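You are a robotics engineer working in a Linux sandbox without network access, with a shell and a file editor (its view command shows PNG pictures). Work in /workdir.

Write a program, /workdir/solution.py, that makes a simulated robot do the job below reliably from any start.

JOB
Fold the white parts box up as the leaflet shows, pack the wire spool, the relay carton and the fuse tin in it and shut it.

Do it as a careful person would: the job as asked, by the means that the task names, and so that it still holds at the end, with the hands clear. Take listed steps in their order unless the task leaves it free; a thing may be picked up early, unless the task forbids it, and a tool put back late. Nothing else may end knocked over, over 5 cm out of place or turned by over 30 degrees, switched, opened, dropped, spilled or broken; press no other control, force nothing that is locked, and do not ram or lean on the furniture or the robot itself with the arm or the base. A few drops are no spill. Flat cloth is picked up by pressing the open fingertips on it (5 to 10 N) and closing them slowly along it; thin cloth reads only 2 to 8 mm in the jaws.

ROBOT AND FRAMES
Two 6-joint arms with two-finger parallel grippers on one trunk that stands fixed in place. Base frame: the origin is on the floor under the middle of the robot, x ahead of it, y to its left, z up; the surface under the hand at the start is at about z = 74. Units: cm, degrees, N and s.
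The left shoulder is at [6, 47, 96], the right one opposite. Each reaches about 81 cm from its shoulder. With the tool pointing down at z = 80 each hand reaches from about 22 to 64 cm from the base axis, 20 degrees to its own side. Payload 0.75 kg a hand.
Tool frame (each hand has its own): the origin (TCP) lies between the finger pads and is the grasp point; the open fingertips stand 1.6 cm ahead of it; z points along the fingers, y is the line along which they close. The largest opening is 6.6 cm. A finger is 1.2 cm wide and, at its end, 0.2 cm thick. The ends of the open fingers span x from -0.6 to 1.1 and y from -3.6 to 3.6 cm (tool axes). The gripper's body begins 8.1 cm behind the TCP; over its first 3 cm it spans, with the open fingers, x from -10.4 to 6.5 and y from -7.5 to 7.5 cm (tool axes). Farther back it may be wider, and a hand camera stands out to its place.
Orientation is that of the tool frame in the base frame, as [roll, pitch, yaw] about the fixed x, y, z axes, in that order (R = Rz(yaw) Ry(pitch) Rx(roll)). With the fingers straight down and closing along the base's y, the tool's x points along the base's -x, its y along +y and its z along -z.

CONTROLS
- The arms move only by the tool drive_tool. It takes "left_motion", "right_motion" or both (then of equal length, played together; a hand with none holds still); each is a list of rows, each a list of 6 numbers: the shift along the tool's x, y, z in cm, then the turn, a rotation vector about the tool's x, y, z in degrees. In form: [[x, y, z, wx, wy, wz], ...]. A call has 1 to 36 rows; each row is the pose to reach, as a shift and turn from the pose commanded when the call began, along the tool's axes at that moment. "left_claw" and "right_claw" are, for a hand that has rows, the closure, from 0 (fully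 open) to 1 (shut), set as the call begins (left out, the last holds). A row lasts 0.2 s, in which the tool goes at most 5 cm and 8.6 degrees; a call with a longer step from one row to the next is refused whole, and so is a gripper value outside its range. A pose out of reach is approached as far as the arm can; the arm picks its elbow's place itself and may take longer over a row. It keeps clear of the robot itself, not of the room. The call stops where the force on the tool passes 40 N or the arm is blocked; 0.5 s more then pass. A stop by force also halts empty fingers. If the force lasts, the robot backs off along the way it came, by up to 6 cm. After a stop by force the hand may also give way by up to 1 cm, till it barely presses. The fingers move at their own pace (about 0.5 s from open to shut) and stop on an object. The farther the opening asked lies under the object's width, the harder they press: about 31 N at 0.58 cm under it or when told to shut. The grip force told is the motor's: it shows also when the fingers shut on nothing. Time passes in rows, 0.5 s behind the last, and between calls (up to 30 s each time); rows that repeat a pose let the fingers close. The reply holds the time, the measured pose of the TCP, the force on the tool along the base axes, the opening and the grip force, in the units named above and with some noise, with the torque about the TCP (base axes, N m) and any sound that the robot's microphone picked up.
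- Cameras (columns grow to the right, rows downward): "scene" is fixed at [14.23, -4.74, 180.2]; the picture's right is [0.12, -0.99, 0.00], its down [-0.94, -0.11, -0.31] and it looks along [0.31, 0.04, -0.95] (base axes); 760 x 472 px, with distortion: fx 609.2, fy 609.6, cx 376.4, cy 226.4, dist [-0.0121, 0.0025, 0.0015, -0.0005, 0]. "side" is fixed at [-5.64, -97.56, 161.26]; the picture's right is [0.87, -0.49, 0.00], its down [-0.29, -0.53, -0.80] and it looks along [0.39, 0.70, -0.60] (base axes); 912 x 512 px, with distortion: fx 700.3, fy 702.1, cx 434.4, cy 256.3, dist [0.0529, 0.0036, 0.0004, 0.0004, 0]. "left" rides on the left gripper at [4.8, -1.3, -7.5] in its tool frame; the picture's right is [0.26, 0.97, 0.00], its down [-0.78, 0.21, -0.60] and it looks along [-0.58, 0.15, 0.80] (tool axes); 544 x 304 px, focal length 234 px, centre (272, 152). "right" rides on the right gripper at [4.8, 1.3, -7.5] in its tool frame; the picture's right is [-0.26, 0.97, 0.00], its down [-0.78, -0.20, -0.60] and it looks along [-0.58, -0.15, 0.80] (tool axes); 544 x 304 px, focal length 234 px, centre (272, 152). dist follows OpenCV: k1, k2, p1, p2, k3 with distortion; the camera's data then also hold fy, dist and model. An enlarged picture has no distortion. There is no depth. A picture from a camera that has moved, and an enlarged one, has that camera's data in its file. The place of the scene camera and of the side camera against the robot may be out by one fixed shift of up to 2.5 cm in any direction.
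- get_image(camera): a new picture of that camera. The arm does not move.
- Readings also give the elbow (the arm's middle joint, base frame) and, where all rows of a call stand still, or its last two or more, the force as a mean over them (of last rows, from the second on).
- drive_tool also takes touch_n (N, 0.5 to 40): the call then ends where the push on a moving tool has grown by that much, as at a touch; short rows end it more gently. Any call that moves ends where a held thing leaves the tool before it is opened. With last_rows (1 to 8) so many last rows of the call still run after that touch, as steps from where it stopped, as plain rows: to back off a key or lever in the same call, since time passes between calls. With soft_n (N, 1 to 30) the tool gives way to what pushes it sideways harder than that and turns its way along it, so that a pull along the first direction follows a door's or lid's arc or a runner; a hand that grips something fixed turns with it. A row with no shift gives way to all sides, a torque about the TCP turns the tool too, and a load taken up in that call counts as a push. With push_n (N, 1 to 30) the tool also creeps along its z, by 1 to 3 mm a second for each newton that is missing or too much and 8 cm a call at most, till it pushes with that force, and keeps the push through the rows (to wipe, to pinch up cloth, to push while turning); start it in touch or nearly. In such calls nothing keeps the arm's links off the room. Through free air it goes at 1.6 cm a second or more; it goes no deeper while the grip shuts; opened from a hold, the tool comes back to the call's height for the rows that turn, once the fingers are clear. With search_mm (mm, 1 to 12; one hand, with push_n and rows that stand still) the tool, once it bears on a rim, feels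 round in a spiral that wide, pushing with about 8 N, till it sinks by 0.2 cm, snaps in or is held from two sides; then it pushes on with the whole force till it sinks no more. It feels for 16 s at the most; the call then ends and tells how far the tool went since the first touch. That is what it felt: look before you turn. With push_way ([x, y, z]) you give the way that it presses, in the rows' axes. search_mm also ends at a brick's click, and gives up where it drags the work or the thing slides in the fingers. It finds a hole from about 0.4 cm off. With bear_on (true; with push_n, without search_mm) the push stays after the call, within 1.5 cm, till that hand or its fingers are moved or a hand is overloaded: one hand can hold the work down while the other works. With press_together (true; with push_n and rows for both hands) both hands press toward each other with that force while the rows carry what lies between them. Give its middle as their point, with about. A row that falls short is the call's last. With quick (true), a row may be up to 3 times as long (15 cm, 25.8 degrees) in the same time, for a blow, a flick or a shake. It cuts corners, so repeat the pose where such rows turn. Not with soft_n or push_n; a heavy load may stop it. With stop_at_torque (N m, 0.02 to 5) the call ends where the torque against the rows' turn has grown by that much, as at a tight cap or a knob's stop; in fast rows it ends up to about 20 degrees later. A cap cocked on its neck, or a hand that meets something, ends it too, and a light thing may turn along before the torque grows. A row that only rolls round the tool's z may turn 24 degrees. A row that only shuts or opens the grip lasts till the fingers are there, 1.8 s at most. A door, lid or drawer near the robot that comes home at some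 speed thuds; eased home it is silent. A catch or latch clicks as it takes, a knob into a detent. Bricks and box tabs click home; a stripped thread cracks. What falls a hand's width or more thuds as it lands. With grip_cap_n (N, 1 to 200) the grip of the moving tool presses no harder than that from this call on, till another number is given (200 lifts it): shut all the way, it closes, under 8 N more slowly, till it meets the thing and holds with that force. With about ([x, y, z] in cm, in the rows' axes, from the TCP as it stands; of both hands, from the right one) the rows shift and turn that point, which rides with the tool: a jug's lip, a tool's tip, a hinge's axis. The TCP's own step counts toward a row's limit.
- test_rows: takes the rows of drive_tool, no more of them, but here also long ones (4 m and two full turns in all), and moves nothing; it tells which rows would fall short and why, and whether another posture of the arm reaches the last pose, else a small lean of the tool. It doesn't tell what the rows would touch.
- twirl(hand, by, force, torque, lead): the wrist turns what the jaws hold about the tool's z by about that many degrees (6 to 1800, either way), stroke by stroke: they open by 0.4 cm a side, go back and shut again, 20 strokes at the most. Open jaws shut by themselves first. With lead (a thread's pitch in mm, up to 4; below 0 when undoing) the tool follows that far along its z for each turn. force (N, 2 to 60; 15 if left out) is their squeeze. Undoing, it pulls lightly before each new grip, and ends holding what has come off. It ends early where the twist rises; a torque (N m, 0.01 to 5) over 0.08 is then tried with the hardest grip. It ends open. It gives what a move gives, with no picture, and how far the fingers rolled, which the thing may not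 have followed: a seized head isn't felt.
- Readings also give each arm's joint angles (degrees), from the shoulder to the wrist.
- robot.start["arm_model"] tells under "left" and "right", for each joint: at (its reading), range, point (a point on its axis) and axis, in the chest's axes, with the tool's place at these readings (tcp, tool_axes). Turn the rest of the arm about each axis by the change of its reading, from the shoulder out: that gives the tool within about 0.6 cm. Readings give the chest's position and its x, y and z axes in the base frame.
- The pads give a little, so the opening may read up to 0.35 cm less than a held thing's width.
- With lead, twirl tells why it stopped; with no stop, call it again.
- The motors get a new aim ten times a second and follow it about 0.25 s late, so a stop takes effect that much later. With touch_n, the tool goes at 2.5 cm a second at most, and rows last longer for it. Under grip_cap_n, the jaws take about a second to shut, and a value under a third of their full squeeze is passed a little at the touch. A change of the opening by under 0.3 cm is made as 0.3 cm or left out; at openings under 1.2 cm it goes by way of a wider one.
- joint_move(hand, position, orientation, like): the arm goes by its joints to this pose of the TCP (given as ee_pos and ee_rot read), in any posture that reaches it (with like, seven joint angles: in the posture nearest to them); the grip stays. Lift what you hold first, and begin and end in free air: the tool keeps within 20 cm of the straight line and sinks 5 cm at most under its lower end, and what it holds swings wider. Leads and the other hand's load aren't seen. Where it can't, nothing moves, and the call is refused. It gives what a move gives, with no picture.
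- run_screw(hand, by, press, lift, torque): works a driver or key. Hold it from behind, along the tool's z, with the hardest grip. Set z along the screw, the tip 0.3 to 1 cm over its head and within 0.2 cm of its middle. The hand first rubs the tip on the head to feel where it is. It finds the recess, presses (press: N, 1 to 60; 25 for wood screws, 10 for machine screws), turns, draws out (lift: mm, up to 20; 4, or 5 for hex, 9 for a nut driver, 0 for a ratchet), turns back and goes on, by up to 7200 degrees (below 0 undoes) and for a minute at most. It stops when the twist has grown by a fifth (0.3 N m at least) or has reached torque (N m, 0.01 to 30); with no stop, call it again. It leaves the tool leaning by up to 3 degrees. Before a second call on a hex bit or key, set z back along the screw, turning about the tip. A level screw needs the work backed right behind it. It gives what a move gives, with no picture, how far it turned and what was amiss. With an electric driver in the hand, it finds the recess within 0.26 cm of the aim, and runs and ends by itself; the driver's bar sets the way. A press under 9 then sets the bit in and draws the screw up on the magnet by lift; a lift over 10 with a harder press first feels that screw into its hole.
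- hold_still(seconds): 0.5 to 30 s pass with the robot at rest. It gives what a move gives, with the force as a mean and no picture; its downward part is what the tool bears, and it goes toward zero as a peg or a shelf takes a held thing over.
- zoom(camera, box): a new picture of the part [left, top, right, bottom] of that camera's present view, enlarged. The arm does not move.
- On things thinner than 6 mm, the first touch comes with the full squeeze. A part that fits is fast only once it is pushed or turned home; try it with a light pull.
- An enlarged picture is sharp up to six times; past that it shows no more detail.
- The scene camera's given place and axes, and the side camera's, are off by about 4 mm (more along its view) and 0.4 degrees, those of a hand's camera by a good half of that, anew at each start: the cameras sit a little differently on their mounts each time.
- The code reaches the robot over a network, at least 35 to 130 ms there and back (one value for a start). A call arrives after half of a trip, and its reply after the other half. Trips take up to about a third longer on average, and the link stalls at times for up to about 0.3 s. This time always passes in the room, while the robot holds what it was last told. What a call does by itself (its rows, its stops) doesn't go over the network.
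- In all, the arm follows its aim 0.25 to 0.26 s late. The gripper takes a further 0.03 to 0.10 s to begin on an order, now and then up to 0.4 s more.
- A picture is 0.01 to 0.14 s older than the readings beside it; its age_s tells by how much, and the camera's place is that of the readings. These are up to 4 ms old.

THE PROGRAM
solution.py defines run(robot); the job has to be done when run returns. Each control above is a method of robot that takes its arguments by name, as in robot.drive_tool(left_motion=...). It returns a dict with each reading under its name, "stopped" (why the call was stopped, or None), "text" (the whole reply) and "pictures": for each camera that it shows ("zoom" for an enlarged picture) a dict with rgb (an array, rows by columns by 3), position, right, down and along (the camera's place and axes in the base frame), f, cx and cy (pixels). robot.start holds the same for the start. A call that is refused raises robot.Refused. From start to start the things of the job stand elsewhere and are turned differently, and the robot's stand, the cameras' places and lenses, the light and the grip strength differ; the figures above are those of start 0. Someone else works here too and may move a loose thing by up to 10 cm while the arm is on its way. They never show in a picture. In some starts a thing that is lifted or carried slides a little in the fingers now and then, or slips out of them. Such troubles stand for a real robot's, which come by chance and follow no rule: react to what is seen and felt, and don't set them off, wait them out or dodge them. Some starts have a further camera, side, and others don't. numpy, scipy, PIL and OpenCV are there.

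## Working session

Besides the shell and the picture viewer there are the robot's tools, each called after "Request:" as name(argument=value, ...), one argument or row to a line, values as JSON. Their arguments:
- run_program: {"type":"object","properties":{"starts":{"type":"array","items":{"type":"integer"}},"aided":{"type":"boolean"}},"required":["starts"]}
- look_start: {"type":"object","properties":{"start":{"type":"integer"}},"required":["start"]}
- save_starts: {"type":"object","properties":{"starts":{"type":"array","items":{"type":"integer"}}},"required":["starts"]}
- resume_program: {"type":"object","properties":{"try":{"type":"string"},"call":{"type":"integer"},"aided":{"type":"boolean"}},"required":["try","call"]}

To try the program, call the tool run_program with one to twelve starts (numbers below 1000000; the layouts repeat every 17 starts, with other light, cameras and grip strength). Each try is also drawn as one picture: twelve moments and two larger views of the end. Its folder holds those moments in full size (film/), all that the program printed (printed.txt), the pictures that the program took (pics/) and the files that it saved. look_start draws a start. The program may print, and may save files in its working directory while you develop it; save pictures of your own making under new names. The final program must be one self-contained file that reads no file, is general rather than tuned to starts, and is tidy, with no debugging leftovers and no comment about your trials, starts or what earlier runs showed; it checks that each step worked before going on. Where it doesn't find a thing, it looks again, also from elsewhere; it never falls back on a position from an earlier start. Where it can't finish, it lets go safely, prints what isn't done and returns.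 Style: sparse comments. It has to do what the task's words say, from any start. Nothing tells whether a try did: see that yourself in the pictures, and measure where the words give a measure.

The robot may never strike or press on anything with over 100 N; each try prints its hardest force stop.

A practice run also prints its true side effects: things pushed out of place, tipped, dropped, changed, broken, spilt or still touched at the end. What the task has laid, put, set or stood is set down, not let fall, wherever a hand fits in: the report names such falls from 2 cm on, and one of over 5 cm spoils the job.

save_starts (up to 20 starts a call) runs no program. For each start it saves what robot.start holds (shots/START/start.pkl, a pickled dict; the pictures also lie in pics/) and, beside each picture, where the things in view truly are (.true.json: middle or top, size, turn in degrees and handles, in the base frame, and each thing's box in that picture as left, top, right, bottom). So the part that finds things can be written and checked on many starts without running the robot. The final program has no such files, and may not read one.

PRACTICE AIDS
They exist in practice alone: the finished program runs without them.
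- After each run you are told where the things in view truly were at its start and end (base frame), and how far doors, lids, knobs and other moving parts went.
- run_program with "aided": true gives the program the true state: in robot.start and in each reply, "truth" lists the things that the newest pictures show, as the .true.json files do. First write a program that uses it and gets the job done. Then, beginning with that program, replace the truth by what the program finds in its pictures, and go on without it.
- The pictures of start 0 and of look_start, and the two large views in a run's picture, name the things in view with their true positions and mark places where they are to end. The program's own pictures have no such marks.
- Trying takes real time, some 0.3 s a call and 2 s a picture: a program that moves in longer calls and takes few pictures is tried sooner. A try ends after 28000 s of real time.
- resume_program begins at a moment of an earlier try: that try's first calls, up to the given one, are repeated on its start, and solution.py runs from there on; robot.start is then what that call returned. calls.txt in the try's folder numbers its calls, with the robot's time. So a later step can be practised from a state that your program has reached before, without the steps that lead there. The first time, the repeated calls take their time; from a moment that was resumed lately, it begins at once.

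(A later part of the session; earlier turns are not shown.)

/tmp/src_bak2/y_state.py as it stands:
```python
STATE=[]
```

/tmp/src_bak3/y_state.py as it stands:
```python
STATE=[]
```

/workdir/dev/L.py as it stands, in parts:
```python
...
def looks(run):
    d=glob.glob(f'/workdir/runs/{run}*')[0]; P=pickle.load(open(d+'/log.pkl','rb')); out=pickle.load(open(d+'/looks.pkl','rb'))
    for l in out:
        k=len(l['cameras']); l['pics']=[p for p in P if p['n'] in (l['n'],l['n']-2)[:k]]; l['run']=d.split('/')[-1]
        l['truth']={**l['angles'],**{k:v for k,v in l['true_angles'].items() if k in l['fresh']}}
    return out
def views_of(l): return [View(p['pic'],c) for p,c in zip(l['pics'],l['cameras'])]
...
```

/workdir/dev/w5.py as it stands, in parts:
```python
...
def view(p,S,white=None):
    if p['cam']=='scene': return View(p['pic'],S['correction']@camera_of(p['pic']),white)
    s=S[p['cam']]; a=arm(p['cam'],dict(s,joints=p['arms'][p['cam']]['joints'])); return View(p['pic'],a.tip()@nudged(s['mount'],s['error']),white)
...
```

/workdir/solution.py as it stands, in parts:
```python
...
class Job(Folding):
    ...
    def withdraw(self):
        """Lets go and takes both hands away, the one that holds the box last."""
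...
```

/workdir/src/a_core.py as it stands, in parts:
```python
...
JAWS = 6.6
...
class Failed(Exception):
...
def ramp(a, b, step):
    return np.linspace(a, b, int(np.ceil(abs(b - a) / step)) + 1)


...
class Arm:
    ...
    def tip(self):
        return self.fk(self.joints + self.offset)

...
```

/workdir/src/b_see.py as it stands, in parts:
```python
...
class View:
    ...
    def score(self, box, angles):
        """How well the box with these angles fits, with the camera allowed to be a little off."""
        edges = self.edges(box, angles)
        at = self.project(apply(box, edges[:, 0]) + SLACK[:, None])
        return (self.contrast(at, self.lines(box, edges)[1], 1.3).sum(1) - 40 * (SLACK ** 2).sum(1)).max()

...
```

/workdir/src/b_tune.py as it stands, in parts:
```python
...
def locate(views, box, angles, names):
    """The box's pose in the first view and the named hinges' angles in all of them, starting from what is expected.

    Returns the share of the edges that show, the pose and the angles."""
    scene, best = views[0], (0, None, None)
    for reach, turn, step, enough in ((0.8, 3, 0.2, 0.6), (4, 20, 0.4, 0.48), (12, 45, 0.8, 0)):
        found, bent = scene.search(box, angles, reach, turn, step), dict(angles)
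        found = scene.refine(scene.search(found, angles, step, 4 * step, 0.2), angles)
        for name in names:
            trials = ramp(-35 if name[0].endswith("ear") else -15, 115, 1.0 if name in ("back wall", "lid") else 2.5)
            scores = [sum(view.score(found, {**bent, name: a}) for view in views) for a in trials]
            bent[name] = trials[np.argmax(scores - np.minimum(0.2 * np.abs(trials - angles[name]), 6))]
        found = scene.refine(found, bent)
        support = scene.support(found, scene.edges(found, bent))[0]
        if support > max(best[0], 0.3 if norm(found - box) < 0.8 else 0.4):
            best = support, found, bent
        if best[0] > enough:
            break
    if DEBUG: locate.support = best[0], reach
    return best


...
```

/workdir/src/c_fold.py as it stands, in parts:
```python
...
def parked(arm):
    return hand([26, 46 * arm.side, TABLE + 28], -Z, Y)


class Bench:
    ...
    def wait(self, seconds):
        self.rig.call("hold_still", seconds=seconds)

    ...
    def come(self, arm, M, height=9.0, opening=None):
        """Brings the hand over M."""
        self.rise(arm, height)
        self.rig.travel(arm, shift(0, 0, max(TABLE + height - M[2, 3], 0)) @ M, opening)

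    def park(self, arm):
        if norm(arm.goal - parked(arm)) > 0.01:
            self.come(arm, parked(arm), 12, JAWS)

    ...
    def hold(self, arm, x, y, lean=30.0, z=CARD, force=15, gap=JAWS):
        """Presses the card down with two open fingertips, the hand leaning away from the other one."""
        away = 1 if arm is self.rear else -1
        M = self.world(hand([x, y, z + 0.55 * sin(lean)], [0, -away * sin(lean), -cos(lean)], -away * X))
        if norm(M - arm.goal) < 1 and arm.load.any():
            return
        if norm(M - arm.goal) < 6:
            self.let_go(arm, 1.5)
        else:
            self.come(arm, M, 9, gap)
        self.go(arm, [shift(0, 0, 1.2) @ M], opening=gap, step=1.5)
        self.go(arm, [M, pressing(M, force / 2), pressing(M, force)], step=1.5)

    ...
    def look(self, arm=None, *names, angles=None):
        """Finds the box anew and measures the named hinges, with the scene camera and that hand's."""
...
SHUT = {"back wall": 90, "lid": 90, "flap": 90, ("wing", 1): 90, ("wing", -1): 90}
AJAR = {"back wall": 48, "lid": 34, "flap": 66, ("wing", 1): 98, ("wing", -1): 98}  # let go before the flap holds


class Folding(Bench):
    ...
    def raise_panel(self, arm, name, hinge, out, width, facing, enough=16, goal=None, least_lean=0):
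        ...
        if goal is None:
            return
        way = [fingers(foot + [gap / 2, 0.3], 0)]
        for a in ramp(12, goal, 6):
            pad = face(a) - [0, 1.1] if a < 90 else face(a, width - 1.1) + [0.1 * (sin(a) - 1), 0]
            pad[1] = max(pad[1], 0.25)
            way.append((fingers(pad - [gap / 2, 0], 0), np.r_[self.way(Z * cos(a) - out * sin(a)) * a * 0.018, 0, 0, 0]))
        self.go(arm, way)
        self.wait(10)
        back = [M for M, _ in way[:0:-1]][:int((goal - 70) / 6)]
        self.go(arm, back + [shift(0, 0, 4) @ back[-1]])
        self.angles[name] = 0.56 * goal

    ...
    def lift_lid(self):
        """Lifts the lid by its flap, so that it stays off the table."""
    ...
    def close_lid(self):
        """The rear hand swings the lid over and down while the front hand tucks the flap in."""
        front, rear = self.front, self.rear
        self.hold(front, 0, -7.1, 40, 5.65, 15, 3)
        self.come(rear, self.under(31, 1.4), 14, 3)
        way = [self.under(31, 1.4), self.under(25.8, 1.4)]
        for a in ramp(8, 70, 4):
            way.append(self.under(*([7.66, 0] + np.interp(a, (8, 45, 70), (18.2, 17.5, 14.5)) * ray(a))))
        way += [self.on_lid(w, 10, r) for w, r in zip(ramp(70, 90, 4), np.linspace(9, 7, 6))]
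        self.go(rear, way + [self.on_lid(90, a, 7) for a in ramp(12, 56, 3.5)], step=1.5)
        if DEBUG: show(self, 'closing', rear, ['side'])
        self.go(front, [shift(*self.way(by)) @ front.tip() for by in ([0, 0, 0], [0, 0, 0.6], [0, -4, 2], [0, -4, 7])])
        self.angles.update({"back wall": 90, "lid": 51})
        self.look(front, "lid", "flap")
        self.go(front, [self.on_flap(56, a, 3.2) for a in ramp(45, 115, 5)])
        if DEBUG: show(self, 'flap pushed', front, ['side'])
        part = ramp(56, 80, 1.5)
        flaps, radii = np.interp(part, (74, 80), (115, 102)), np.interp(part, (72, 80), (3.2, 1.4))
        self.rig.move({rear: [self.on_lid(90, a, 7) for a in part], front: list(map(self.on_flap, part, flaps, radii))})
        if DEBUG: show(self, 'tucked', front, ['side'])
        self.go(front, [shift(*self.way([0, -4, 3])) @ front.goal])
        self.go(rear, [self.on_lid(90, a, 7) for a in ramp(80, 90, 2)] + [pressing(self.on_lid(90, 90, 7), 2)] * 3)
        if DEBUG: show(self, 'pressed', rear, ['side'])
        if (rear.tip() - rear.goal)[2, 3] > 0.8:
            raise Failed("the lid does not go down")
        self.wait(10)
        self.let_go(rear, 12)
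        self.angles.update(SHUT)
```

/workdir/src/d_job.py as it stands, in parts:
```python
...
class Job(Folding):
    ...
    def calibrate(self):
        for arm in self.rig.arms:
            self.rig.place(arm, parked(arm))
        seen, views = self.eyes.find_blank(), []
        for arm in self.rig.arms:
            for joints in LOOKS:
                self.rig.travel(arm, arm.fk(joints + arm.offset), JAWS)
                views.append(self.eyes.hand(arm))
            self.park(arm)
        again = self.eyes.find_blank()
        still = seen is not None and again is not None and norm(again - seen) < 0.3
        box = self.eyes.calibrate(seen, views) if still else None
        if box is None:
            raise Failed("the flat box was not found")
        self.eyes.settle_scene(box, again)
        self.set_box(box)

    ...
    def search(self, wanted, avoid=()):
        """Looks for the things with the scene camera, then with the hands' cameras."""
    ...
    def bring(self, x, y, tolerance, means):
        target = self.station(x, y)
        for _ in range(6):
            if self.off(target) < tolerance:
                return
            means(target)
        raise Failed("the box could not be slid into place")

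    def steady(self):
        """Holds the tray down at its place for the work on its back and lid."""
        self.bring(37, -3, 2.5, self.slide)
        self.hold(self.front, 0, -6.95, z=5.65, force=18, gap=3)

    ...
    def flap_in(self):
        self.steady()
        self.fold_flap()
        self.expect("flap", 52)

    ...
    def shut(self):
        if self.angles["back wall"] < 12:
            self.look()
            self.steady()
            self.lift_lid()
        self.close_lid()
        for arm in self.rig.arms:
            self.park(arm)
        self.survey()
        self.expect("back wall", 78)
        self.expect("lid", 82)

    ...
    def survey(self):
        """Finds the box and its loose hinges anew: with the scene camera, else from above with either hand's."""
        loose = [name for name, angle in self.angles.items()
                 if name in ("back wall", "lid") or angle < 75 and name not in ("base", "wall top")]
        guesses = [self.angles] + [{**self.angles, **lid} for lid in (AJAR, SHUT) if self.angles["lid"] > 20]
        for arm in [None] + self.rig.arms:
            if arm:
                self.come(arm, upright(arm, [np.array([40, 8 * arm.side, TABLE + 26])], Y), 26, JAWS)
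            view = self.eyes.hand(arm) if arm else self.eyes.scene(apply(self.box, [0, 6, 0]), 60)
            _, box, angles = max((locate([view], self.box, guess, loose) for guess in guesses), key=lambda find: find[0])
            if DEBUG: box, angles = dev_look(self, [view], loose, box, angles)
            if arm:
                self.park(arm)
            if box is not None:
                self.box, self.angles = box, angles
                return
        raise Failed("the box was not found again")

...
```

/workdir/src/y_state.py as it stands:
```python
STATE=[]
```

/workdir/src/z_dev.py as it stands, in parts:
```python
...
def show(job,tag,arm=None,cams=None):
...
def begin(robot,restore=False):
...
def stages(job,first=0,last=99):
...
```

```bash
cd /workdir/dev; cat > w18.py <<'E'
"""joint lid search"""
from L import *
exec(open('/workdir/src/c_fold.py').read())
def err(b,T):
    if b is None: return 'None'
    D=inv(T)@b; return f"({D[0,3]:+.1f} {D[1,3]:+.1f} {np.degrees(np.arctan2(D[1,0],D[0,0])):+.1f})"
N=['back wall','lid','flap']
def ajar(view,box,angles):
    angles={**angles,**AJAR}
    box=view.search(view.search(box,angles,6,15,0.4),angles,0.4,1.6,0.2)
    trials=[{**angles,"back wall":w,"lid":l,"flap":f} for w in ramp(39,63,3) for l in ramp(20,62,3) for f in (66,0)]
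    return box,max(trials,key=lambda a:view.score(box,a))
for run,ns in zip(sys.argv[1::2],sys.argv[2::2]):
  L=looks(run)
  for l in L:
    if str(l['n']) in ns.split(',') or ns=='last' and l is L[-1]:
        v=views_of(l)[0]; A=l['true_angles']; s=f"{run} {l['n']} true {[round(A[k]) for k in N]} prior {err(l['box'],l['true_box'])}"
        t0=time.time()
        for b0,g in [(l['box'],{**l['angles'],**SHUT}),ajar(v,l['box'],l['angles'])]:
            sup,b,a=locate([v],b0,g,N)
            s+=f" | {[round(g[k]) for k in N]} {sup:.2f} {err(b,l['true_box'])} {[round(a[k]) for k in N] if a else ''}"
        print(s,f"{time.time()-t0:.0f}s",flush=True)
E
(python3 w18.py 060_start37 492,512,532,552,572 055_start26 467 > /tmp/o1.txt &  python3 w18.py 060_start28 last 060_start18 last 060_start19 last 060_start34 last 060_start38 last 060_start39 last 060_start40 last > /tmp/o2.txt; wait); cat /tmp/o1.txt /tmp/o2.txt
```

```text
060_start37 492 true [68, 53, -6] prior (+0.2 +1.6 -1.6) | [90, 90, 90] 0.47 (+0.2 +3.3 +0.2) [89, 93, -5] | [48, 56, 0] 0.60 (+0.1 -0.0 -0.1) [48, 56, -2] 19s
060_start37 512 true [54, 55, -5] prior (+1.1 +3.1 -5.0) | [90, 90, 90] 0.44 (-0.0 +3.1 -0.4) [89, 93, -2] | [48, 56, 0] 0.51 (-0.0 -0.0 -0.5) [48, 56, 2] 17s
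060_start37 532 true [51, 53, -5] prior (+0.2 +5.4 -0.4) | [90, 90, 90] 0.42 (-0.1 +3.2 +0.1) [89, 65, 48] | [45, 59, 0] 0.49 (-0.1 -0.0 -0.2) [45, 59, 0] 18s
060_start37 552 true [51, 53, -5] prior (+0.2 +5.2 +0.1) | [90, 90, 90] 0.40 (+0.3 +3.0 -0.0) [89, 88, 20] | [39, 56, 66] 0.37 (-0.0 +0.0 +0.4) [31, 56, 70] 25s
060_start37 572 true [51, 53, -5] prior (+0.4 +5.2 -0.0) | [90, 90, 90] 0.00 None  | [51, 29, 66] 0.44 (-0.1 -0.1 +0.2) [51, 115, 30] 25s
055_start26 467 true [48, 34, 65] prior (+0.5 +0.7 -0.2) | [90, 90, 90] 0.57 (+0.1 +0.0 -0.4) [97, 82, 70] | [39, 35, 66] 0.62 (+0.1 +0.0 -0.5) [39, 35, 65] 14s
060_start28 472 true [88, 94, 86] prior (-0.3 -0.8 +0.7) | [90, 90, 90] 0.56 (-0.3 -0.2 +0.5) [84, 90, 90] | [51, 59, 66] 0.36 (-0.4 +1.3 +0.4) [113, 84, 65] 15s
060_start18 482 true [88, 93, 87] prior (-0.1 -0.5 +0.7) | [90, 90, 90] 0.66 (-0.1 -0.0 +0.5) [86, 90, 72] | [60, 41, 66] 0.00 None  14s
060_start19 496 true [88, 92, 88] prior (-0.1 +0.1 +0.3) | [90, 90, 90] 0.68 (-0.2 +0.1 +0.6) [87, 95, 90] | [57, 20, 66] 0.00 None  14s
060_start34 466 true [89, 90, 90] prior (+0.1 -0.2 +0.2) | [90, 90, 90] 0.59 (+0.0 +0.1 -0.1) [91, 87, 68] | [51, 44, 0] 0.00 None  20s
060_start38 488 true [88, 92, 87] prior (-0.1 +0.1 +0.2) | [90, 90, 90] 0.67 (-0.1 +0.0 -0.0) [88, 94, 75] | [54, 56, 66] 0.47 (+0.1 -0.0 +0.2) [54, 115, 60] 16s
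060_start39 516 true [88, 93, 87] prior (+0.0 -0.1 -0.4) | [90, 90, 90] 0.62 (+0.1 -0.1 -0.6) [88, 91, 110] | [54, 41, 66] 0.39 (+0.1 +1.4 -0.4) [83, 100, 70] 18s
060_start40 491 true [90, 90, 90] prior (-0.1 +0.0 -0.2) | [90, 90, 90] 0.62 (-0.1 +0.0 -0.1) [90, 93, 60] | [51, 44, 0] 0.36 (+0.2 +0.0 -0.3) [51, 44, 0] 17s
```

```bash
cd /workdir/dev; cat > w19.py <<'E'
import pickle,glob,re,sys,numpy as np
DEBUG=False
exec(open('/workdir/src/a_core.py').read())
np.set_printoptions(precision=2,suppress=True,linewidth=200)
class A(Arm):
    def __init__(s,name,S):
        s.name=name; s.side=1 if name=='left' else -1; s.sign=np.array([-1,1,1,-1,1,-1]) if name=='left' else np.ones(6); s.shoulder=np.array([6,47.0*s.side,96])
        for k in('joints','offset','base','goal','force'): setattr(s,k,S[k])
for d in sorted(sum((glob.glob(f'/workdir/runs/{r}*') for r in sys.argv[1:]),[])):
    o=open(d+'/out.txt').read(); T,_=pickle.load(open(d+'/trace.pkl','rb')); s=d.split('/')[-1]
    for tag in('closing','flap pushed','tucked','pressed'):
        m=re.search(rf'(\d+) {tag}:([^|]*)',o)
        if not m: continue
        S=T[int(m[1])-1][1]; I=inv(S['box']); f,r=('right','left') if S['lid_left'] else ('left','right')
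        e=[norm((a.tip()-a.goal)[:3,3]) for a in (A(f,S[f]),A(r,S[r]))]; a=A(r,S[r]); l=re.search(r'lid=(\d+)',m[2])
        s+=f" | {tag} {l[1] if l else '--'} F{e[0]:.1f} R{e[1]:.1f} z{(a.tip()-a.goal)[2,3]:+.1f}"
    print(s)
E
python3 w19.py 055 056 060
```

```text
055_start17 | closing 51 F0.6 R0.4 z+0.2 | flap pushed 56 F0.4 R0.4 z+0.2 | tucked 79 F0.5 R0.3 z+0.2 | pressed 91 F0.2 R0.1 z-0.0
055_start20 | closing 53 F0.4 R0.5 z+0.1 | flap pushed 59 F0.5 R0.4 z+0.2 | tucked 78 F0.4 R0.6 z+0.3 | pressed 91 F0.1 R0.2 z+0.0
055_start21 | closing 53 F0.5 R0.7 z+0.1 | flap pushed 60 F0.3 R0.4 z+0.0 | tucked 80 F0.3 R0.5 z+0.1 | pressed 91 F0.2 R0.3 z-0.1
055_start22 | closing 53 F0.6 R0.6 z+0.1 | flap pushed 60 F0.4 R0.4 z+0.0 | tucked 80 F0.3 R0.6 z+0.1 | pressed 92 F0.4 R0.3 z-0.2
055_start23 | closing 52 F0.7 R0.5 z+0.0 | flap pushed 54 F0.4 R0.4 z+0.0 | tucked 76 F0.4 R0.5 z+0.2 | pressed 90 F0.3 R0.3 z-0.2
055_start24 | closing 51 F0.6 R0.4 z+0.2 | flap pushed 54 F0.2 R0.3 z+0.1 | tucked 77 F0.1 R0.5 z+0.3 | pressed 91 F0.4 R0.2 z-0.1
055_start25 | closing 54 F0.5 R0.5 z+0.1 | flap pushed -- F0.3 R0.3 z+0.1 | tucked 76 F0.4 R0.5 z+0.1 | pressed 88 F0.1 R0.2 z+0.1
055_start26 | closing 52 F0.8 R0.5 z+0.1 | flap pushed 57 F0.2 R0.4 z+0.1 | tucked 73 F0.4 R0.6 z+0.4 | pressed 72 F0.4 R2.0 z+1.8
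056_start26 | closing 52 F0.5 R0.3 z+0.2 | flap pushed 55 F0.5 R0.3 z+0.2 | tucked 78 F0.2 R0.4 z+0.3 | pressed 91 F0.1 R0.1 z-0.0
056_start27 | closing 51 F0.7 R0.6 z+0.3 | flap pushed 56 F0.6 R0.4 z+0.3 | tucked 79 F0.4 R0.5 z+0.3 | pressed 90 F0.3 R0.3 z+0.0
056_start28
056_start29 | closing 52 F0.7 R0.6 z+0.2 | flap pushed 56 F0.6 R0.3 z+0.2 | tucked 78 F0.3 R0.6 z+0.4 | pressed 92 F0.3 R0.2 z-0.1
056_start30 | closing 53 F0.6 R0.5 z+0.1 | flap pushed -- F0.8 R0.4 z+0.1 | tucked 77 F0.5 R0.4 z+0.1 | pressed 89 F0.3 R0.2 z-0.2
056_start31 | closing 52 F0.6 R0.5 z+0.2 | flap pushed 55 F0.7 R0.4 z+0.2 | tucked 78 F0.3 R0.6 z+0.3 | pressed 91 F0.1 R0.3 z-0.1
056_start32 | closing 52 F0.4 R0.7 z+0.0 | flap pushed 61 F0.6 R0.4 z+0.0 | tucked 81 F0.3 R0.5 z+0.1 | pressed 91 F0.3 R0.4 z+0.0
056_start33 | closing 52 F0.6 R0.4 z+0.2 | flap pushed 59 F0.4 R0.3 z+0.2 | tucked 80 F0.3 R0.4 z+0.3 | pressed 91 F0.0 R0.2 z-0.1
060_start18 | closing 50 F0.8 R0.7 z+0.3 | flap pushed 52 F0.3 R0.5 z+0.2 | tucked 77 F0.1 R0.6 z+0.2 | pressed 91 F0.1 R0.1 z-0.0
060_start19 | closing 52 F0.5 R0.4 z+0.2 | flap pushed 58 F0.5 R0.4 z+0.1 | tucked 79 F0.2 R0.5 z+0.3 | pressed 91 F0.2 R0.2 z-0.0
060_start28 | closing 50 F0.5 R0.6 z+0.4 | flap pushed 53 F0.4 R0.4 z+0.2 | tucked 79 F0.1 R0.4 z+0.3 | pressed 93 F0.2 R0.2 z-0.2
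060_start34 | closing 51 F0.6 R0.5 z+0.3 | flap pushed 54 F0.3 R0.4 z+0.2 | tucked 75 F0.2 R0.5 z+0.3 | pressed 89 F0.2 R0.2 z-0.0
060_start37 | closing 39 F1.1 R1.7 z+1.2 | flap pushed 45 F0.8 R1.0 z+0.5 | tucked 61 F1.5 R1.7 z+1.6 | pressed 84 F0.6 R0.9 z+0.8
060_start38 | closing 51 F0.4 R0.6 z+0.2 | flap pushed 55 F0.4 R0.4 z+0.2 | tucked 78 F0.3 R0.5 z+0.3 | pressed 90 F0.3 R0.2 z-0.0
060_start39 | closing 52 F0.4 R0.5 z+0.2 | flap pushed 57 F0.7 R0.4 z+0.1 | tucked 81 F0.2 R0.5 z+0.1 | pressed 92 F0.2 R0.2 z-0.1
060_start40 | closing 52 F0.4 R0.4 z+0.1 | flap pushed -- F0.8 R0.3 z+0.0 | tucked 77 F0.4 R0.3 z+0.1 | pressed 88 F0.3 R0.0 z-0.0
```

```bash
cd /workdir; cp -r src /tmp/src_bak4; python3 - <<'E'
import re
def sub(f,a,b):
    s=open(f).read(); assert s.count(a)==1,(f,a,s.count(a)); open(f,'w').write(s.replace(a,b))
c='src/c_fold.py'; d='src/d_job.py'; t='src/b_tune.py'
sub(c,"if norm(M - arm.goal) < 1 and arm.load.any():","if norm((M - arm.goal) * [6, 6, 6, 1]) < 1 and arm.load.any():")
sub(c,'''        front, rear = self.front, self.rear
        self.hold(front, 0, -7.1, 40, 5.65, 15, 3)
        self.come(rear''','''        front, rear = self.front, self.rear

        def check():
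            if (rear.tip() - rear.goal)[2, 3] > 0.8:
                raise Failed("the lid does not go down")

        self.come(rear''')
sub(c,'''        if DEBUG: show(self, 'closing', rear, ['side'])
''','''        if DEBUG: show(self, 'closing', rear, ['side'])
        check()
''')
sub(c,'''        if DEBUG: show(self, 'tucked', front, ['side'])
''','''        if DEBUG: show(self, 'tucked', front, ['side'])
        check()
''')
sub(c,'''        if (rear.tip() - rear.goal)[2, 3] > 0.8:
            raise Failed("the lid does not go down")
        self.wait(10)''','''        check()
        self.wait(10)''')
sub(c,'''AJAR = {"back wall": 48, "lid": 34, "flap": 66, ("wing", 1): 98, ("wing", -1): 98}  # let go before the flap holds
''','''AJAR = [{"back wall": 49, "lid": lid, "flap": flap, ("wing", 1): 98, ("wing", -1): 98}  # let go before the flap holds
        for lid, flap in ((30, 66), (46, 66), (52, 0))]
''')
sub(d,'''    def steady(self):
        """Holds the tray down at its place for the work on its back and lid."""
        self.bring(37, -3, 2.5, self.slide)
        self.hold(self.front, 0, -6.95, z=5.65, force=18, gap=3)''','''    def steady(self, lean=30):
        """Holds the tray down at its place for the work on its back and lid."""
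        self.bring(37, -3, 2.5, self.slide)
        self.hold(self.front, 0, -6.95, lean, z=5.65, force=18, gap=3)''')
sub(d,'''        if self.angles["back wall"] < 12:
            self.look()
            self.steady()
            self.lift_lid()
        self.close_lid()
        for arm in self.rig.arms:
            self.park(arm)
        self.survey()''','''        if self.angles["flap"] < 35:
            self.flap_in()
        self.park()
        self.look()
        self.steady(44)  # leaning back, out of the flap's way
        if self.angles["back wall"] < 12:
            self.lift_lid()
        self.close_lid()
        self.park()
        self.survey()''')
sub(d,'for lid in (AJAR, SHUT) if','for lid in AJAR + [SHUT] if')
sub(d,'''            for arm in self.rig.arms:
                self.park(arm)
            yield [(self.eyes.scene''','''            self.park()
            yield [(self.eyes.scene''')
sub(c,'''    def park(self, arm):
        if norm(arm.goal - parked(arm)) > 0.01:
            self.come(arm, parked(arm), 12, JAWS)''','''    def park(self, *arms):
        for arm in arms or self.rig.arms:
            if norm(arm.goal - parked(arm)) > 0.01:
                self.come(arm, parked(arm), 12, JAWS)''')
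sub(t,'''            trials = ramp(-35 if name[0].endswith("ear") else -15, 115, 1.0 if name in ("back wall", "lid") else 2.5)''',
'''            trials = ramp(-15, 97, 1) if name in ("back wall", "lid") else ramp(-35 if name[0].endswith("ear") else -15, 115, 2.5)''')
E
cat dev/at; dev/at 060_start37 478
```

```text
#!/usr/bin/env python3
"""at RUN_startN STAGE|N [...]: writes src/y_state.py with the state at those moments; prints the calls to resume from"""
import sys,pickle,glob,numpy as np
def plain(v):
    if isinstance(v,dict): return {k:plain(x) for k,x in v.items()}
    if isinstance(v,(list,tuple)): return [plain(x) for x in v]
    return v.tolist() if isinstance(v,(np.ndarray,np.generic)) else v
out=[]
for run,at in zip(sys.argv[1::2],sys.argv[2::2]):
    d=glob.glob(f'/workdir/runs/{run}')[0]; T,marks=pickle.load(open(d+'/trace.pkl','rb')); n=int(at) if at.isdigit() else dict(marks)[int(at[1:])]
    S=dict(T[n-1][1]); nxt=T[min(n,len(T)-1)][1]
    for k in ('box','angles','things','correction','fix','lid_left','extra'): S[k]=nxt[k]
    for h in ('left','right'): S[h]=dict(S[h],**{k:nxt[h][k] for k in ('offset','base','error')})
    out.append(plain(S)); last=int(open(d+'/calls.txt').read().strip().split('\n')[-1].split()[0]); print(d.split('/')[-1],'call',last-len(T)+n)
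open('/workdir/src/y_state.py','w').write('STATE='+repr(out)+'\n')
060_start37 call 478
```

```bash
cd /workdir; cat src/[a-d]_*.py src/y_state.py src/z_dev.py > solution.py; cat >> solution.py <<'E'
def run(robot):
    job=begin(robot,True); job.withdraw(); job.survey(); stages(job,18,99)
E
python3 -m py_compile solution.py
```

```text
(no output)
```

Request:
resume_program(
  try="060_start37",
  call=478,
  aided=true,
)

```text
start 37: the program ran to its end; ended at 1357 s after 76 calls; force stops 0; side effects: none; picture: runs/061_start37/film.png
truly, at the start (base frame, cm): white parts box middle [46.5, 7.3, 74.1], turned 170.0 degrees; wire spool middle [26.8, 26.4, 74.9], turned -37.0 degrees; white parts box inside top [46.5, 7.1, 74.3], turned 170.0 degrees; relay carton middle [26.6, -33.4, 74.9], turned 44.0 degrees; fuse tin middle [44.4, -33.8, 74.8], turned 91.0 degrees; white parts box right side middle [35.4, 9.3, 74.1], turned to -0.0 degrees (shut 90.0, open 0.0); white parts box right lid wing middle [32.9, -11.1, 74.1], turned to 0.0 degrees (shut 90.0, open 0.0); white parts box right back ear middle [33.6, -0.9, 74.1], turned to 0.0 degrees (shut 90.0, open 0.0); white parts box right front ear middle [37.2, 19.3, 74.1], turned to -0.0 degrees (shut 90.0, open 0.0); white parts box lid middle [43.1, -12.5, 74.1], turned to 0.0 degrees (shut 90.0, open 0.0); white parts box lid flap middle [41.5, -21.7, 74.1], turned to 0.0 degrees (shut 90.0, open 0.0); white parts box back wall middle [44.8, -2.9, 74.1], turned to -0.0 degrees (shut 90.0, open 0.0); white parts box front wall middle [48.3, 17.5, 74.1], turned to -0.0 degrees (shut 90.0, open 0.0); white parts box wall top middle [48.8, 20.4, 74.1], turned to -0.0 degrees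 (shut 90.0, open 0.0); white parts box left lid wing middle [53.1, -14.6, 74.1], turned to 0.0 degrees (shut 90.0, open 0.0); white parts box inner wall middle [49.3, 23.3, 74.1], turned to -0.0 degrees (shut 90.0, open 0.0)
truly, at the end (base frame, cm): white parts box middle [37.4, -2.8, 74.1], turned -179.0 degrees; relay carton middle [40.6, -0.6, 75.2], turned 92.0 degrees; fuse tin middle [33.9, 0.0, 75.1], turned 91.0 degrees
truly, parts that move: white parts box right side turns from 90 (shut) to 0 (open) degrees: -0 at the start, -0 to 149.2 on the way, 89.5 at the end; white parts box right lid wing turns from 90 (shut) to 0 (open) degrees: 0 at the start, 0 to 166.1 on the way, 98.8 at the end; white parts box right back ear turns from 90 (shut) to 0 (open) degrees: 0 at the start, -38.1 to 150.3 on the way, 89.5 at the end; white parts box right front ear turns from 90 (shut) to 0 (open) degrees: -0 at the start, -38.2 to 148 on the way, 89.6 at the end; white parts box lid turns from 90 (shut) to 0 (open) degrees: 0 at the start, -0.2 to 93.6 on the way, 93.6 at the end; white parts box lid flap turns from 90 (shut) to 0 (open) degrees: 0 at the start, -30.3 to 111.7 on the way, 86.2 at the end; white parts box back wall turns from 90 (shut) to 0 (open) degrees: -0 at the start, -1.1 to 90.5 on the way, 87.7 at the end; white parts box front wall turns from 90 (shut) to 0 (open) degrees: -0 at the start, -0.3 to 90.6 on the way, 89.5 at the end
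```

```bash
cd /workdir; cat runs/061_start37/out.txt
```

```text
11:s53R4 bw40 lid52(41)BAD flap0 | 
[18 lid shut n11 t1143] 17:s51R4 | 21:s60R4 flap-12 | 31:s56R4 bw1 flap75(62)BAD | 36:s57R4 | 49:s58R4 bw18 lid0(13)BAD flap70(63) | 52 closing: s+=89 s-=89 be+=89 be-=89 fw=90 wt=92 iw=88 bw=83 lid=63 w+=99 w-=100 flap=62 e[-0.2 0 0.3] F[2 1 2] op 3.03 | 57:s61 lid56(63) flap70(62) | 58 flap pushed: flap=108 e[-0.4 -0.4 -0.2] F[ 2 -6 1] op 3.0 | 60 tucked: bw=87 lid=82 flap=94 e[-0 0.1 -0.1] F[-2 4 -1] op 3.0 | 63 pressed: lid=92 flap=87 e[-0.2 0.1 -0.2] F[ 1 -1 1] op 3.03 | 70:s64 bw89 lid93 | 
DONE 70 1338.0
```

```bash
cd /workdir; dev/m 061_start37 3 620 0.9 11 21 29-31 49; cat runs/061_start37/calls.txt | sed -n 15,36p | cut -c1-150
```

```text
5
15 29.1 s get_image
16 34.5 s drive_tool
17 35.5 s hold_still
18 35.6 s get_image
19 39.1 s drive_tool
20 40.2 s hold_still
21 40.3 s get_image
22 48.3 s drive_tool
23 49.4 s hold_still
24 49.5 s get_image
25 54.0 s drive_tool
26 60.9 s drive_tool
27 61.9 s hold_still
28 62.0 s get_image
29 65.8 s drive_tool
30 66.9 s hold_still
31 67.0 s get_image
32 71.3 s drive_tool
33 72.4 s hold_still
34 72.5 s get_image
35 74.8 s drive_tool
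36 75.8 s hold_still
```

View /workdir/v/m.png

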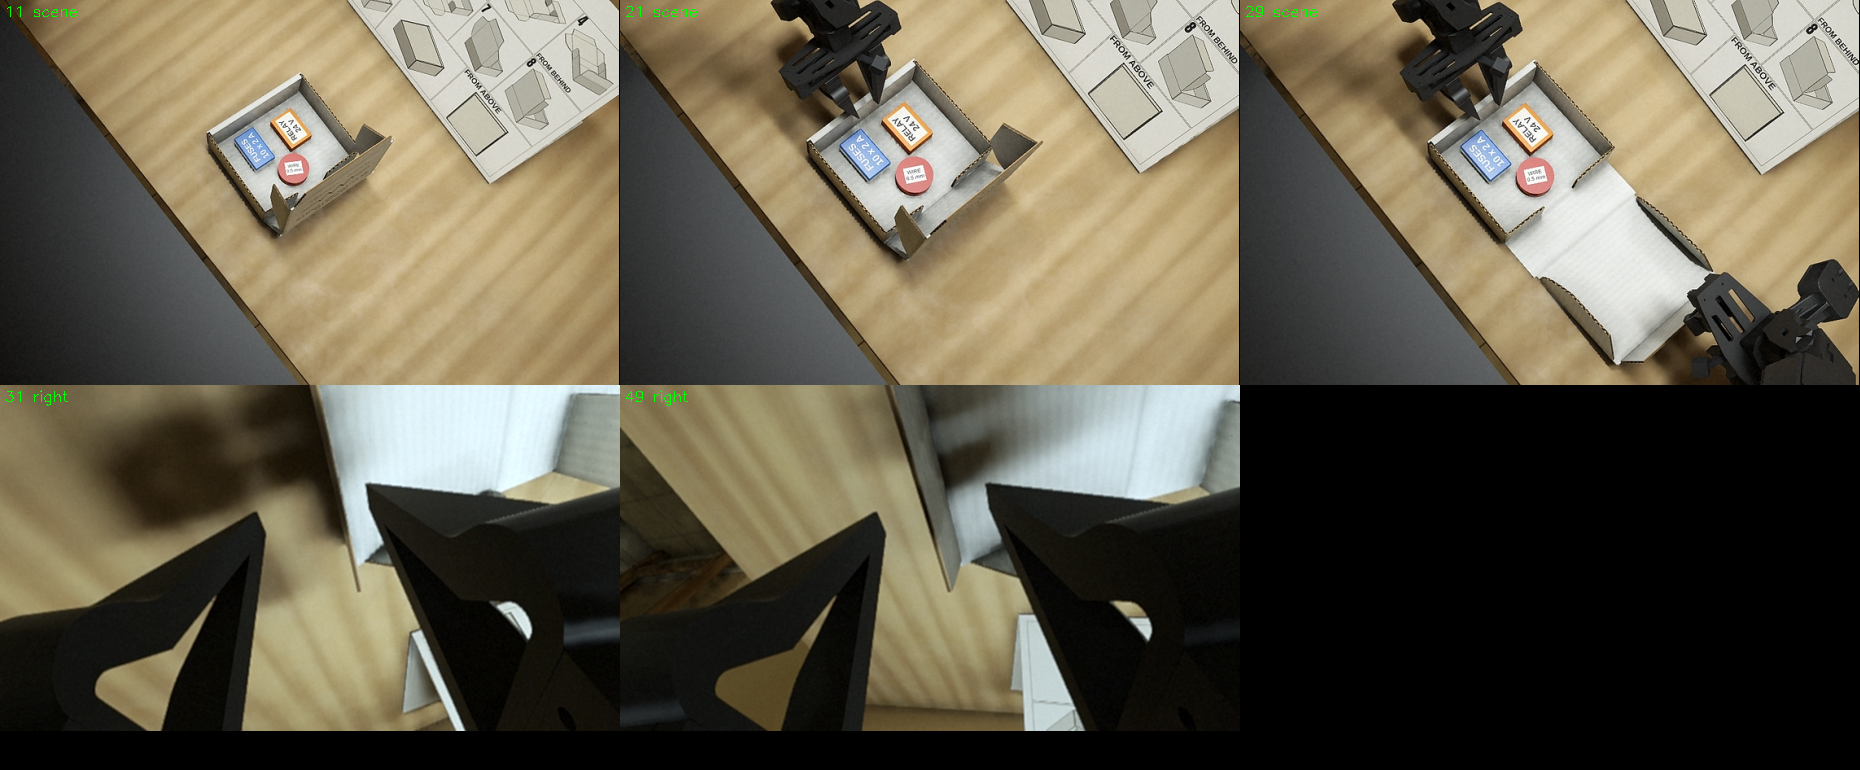

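```bash
cd /workdir; echo 'STATE=[]' > src/y_state.py; dev/mk; python3 dev/mock.py 2 3 2>&1 | tail -4
```

```text
SURVEY
2 calls 314 time 951 {'leaflet:pack/carry/approach/come': -0.6, 'leaflet:pack/set_aside/carry/approach/come': -1.1, 'leaflet:pack/set_aside/carry': -3.4}
SURVEY
3 calls 327 time 991 {}
```

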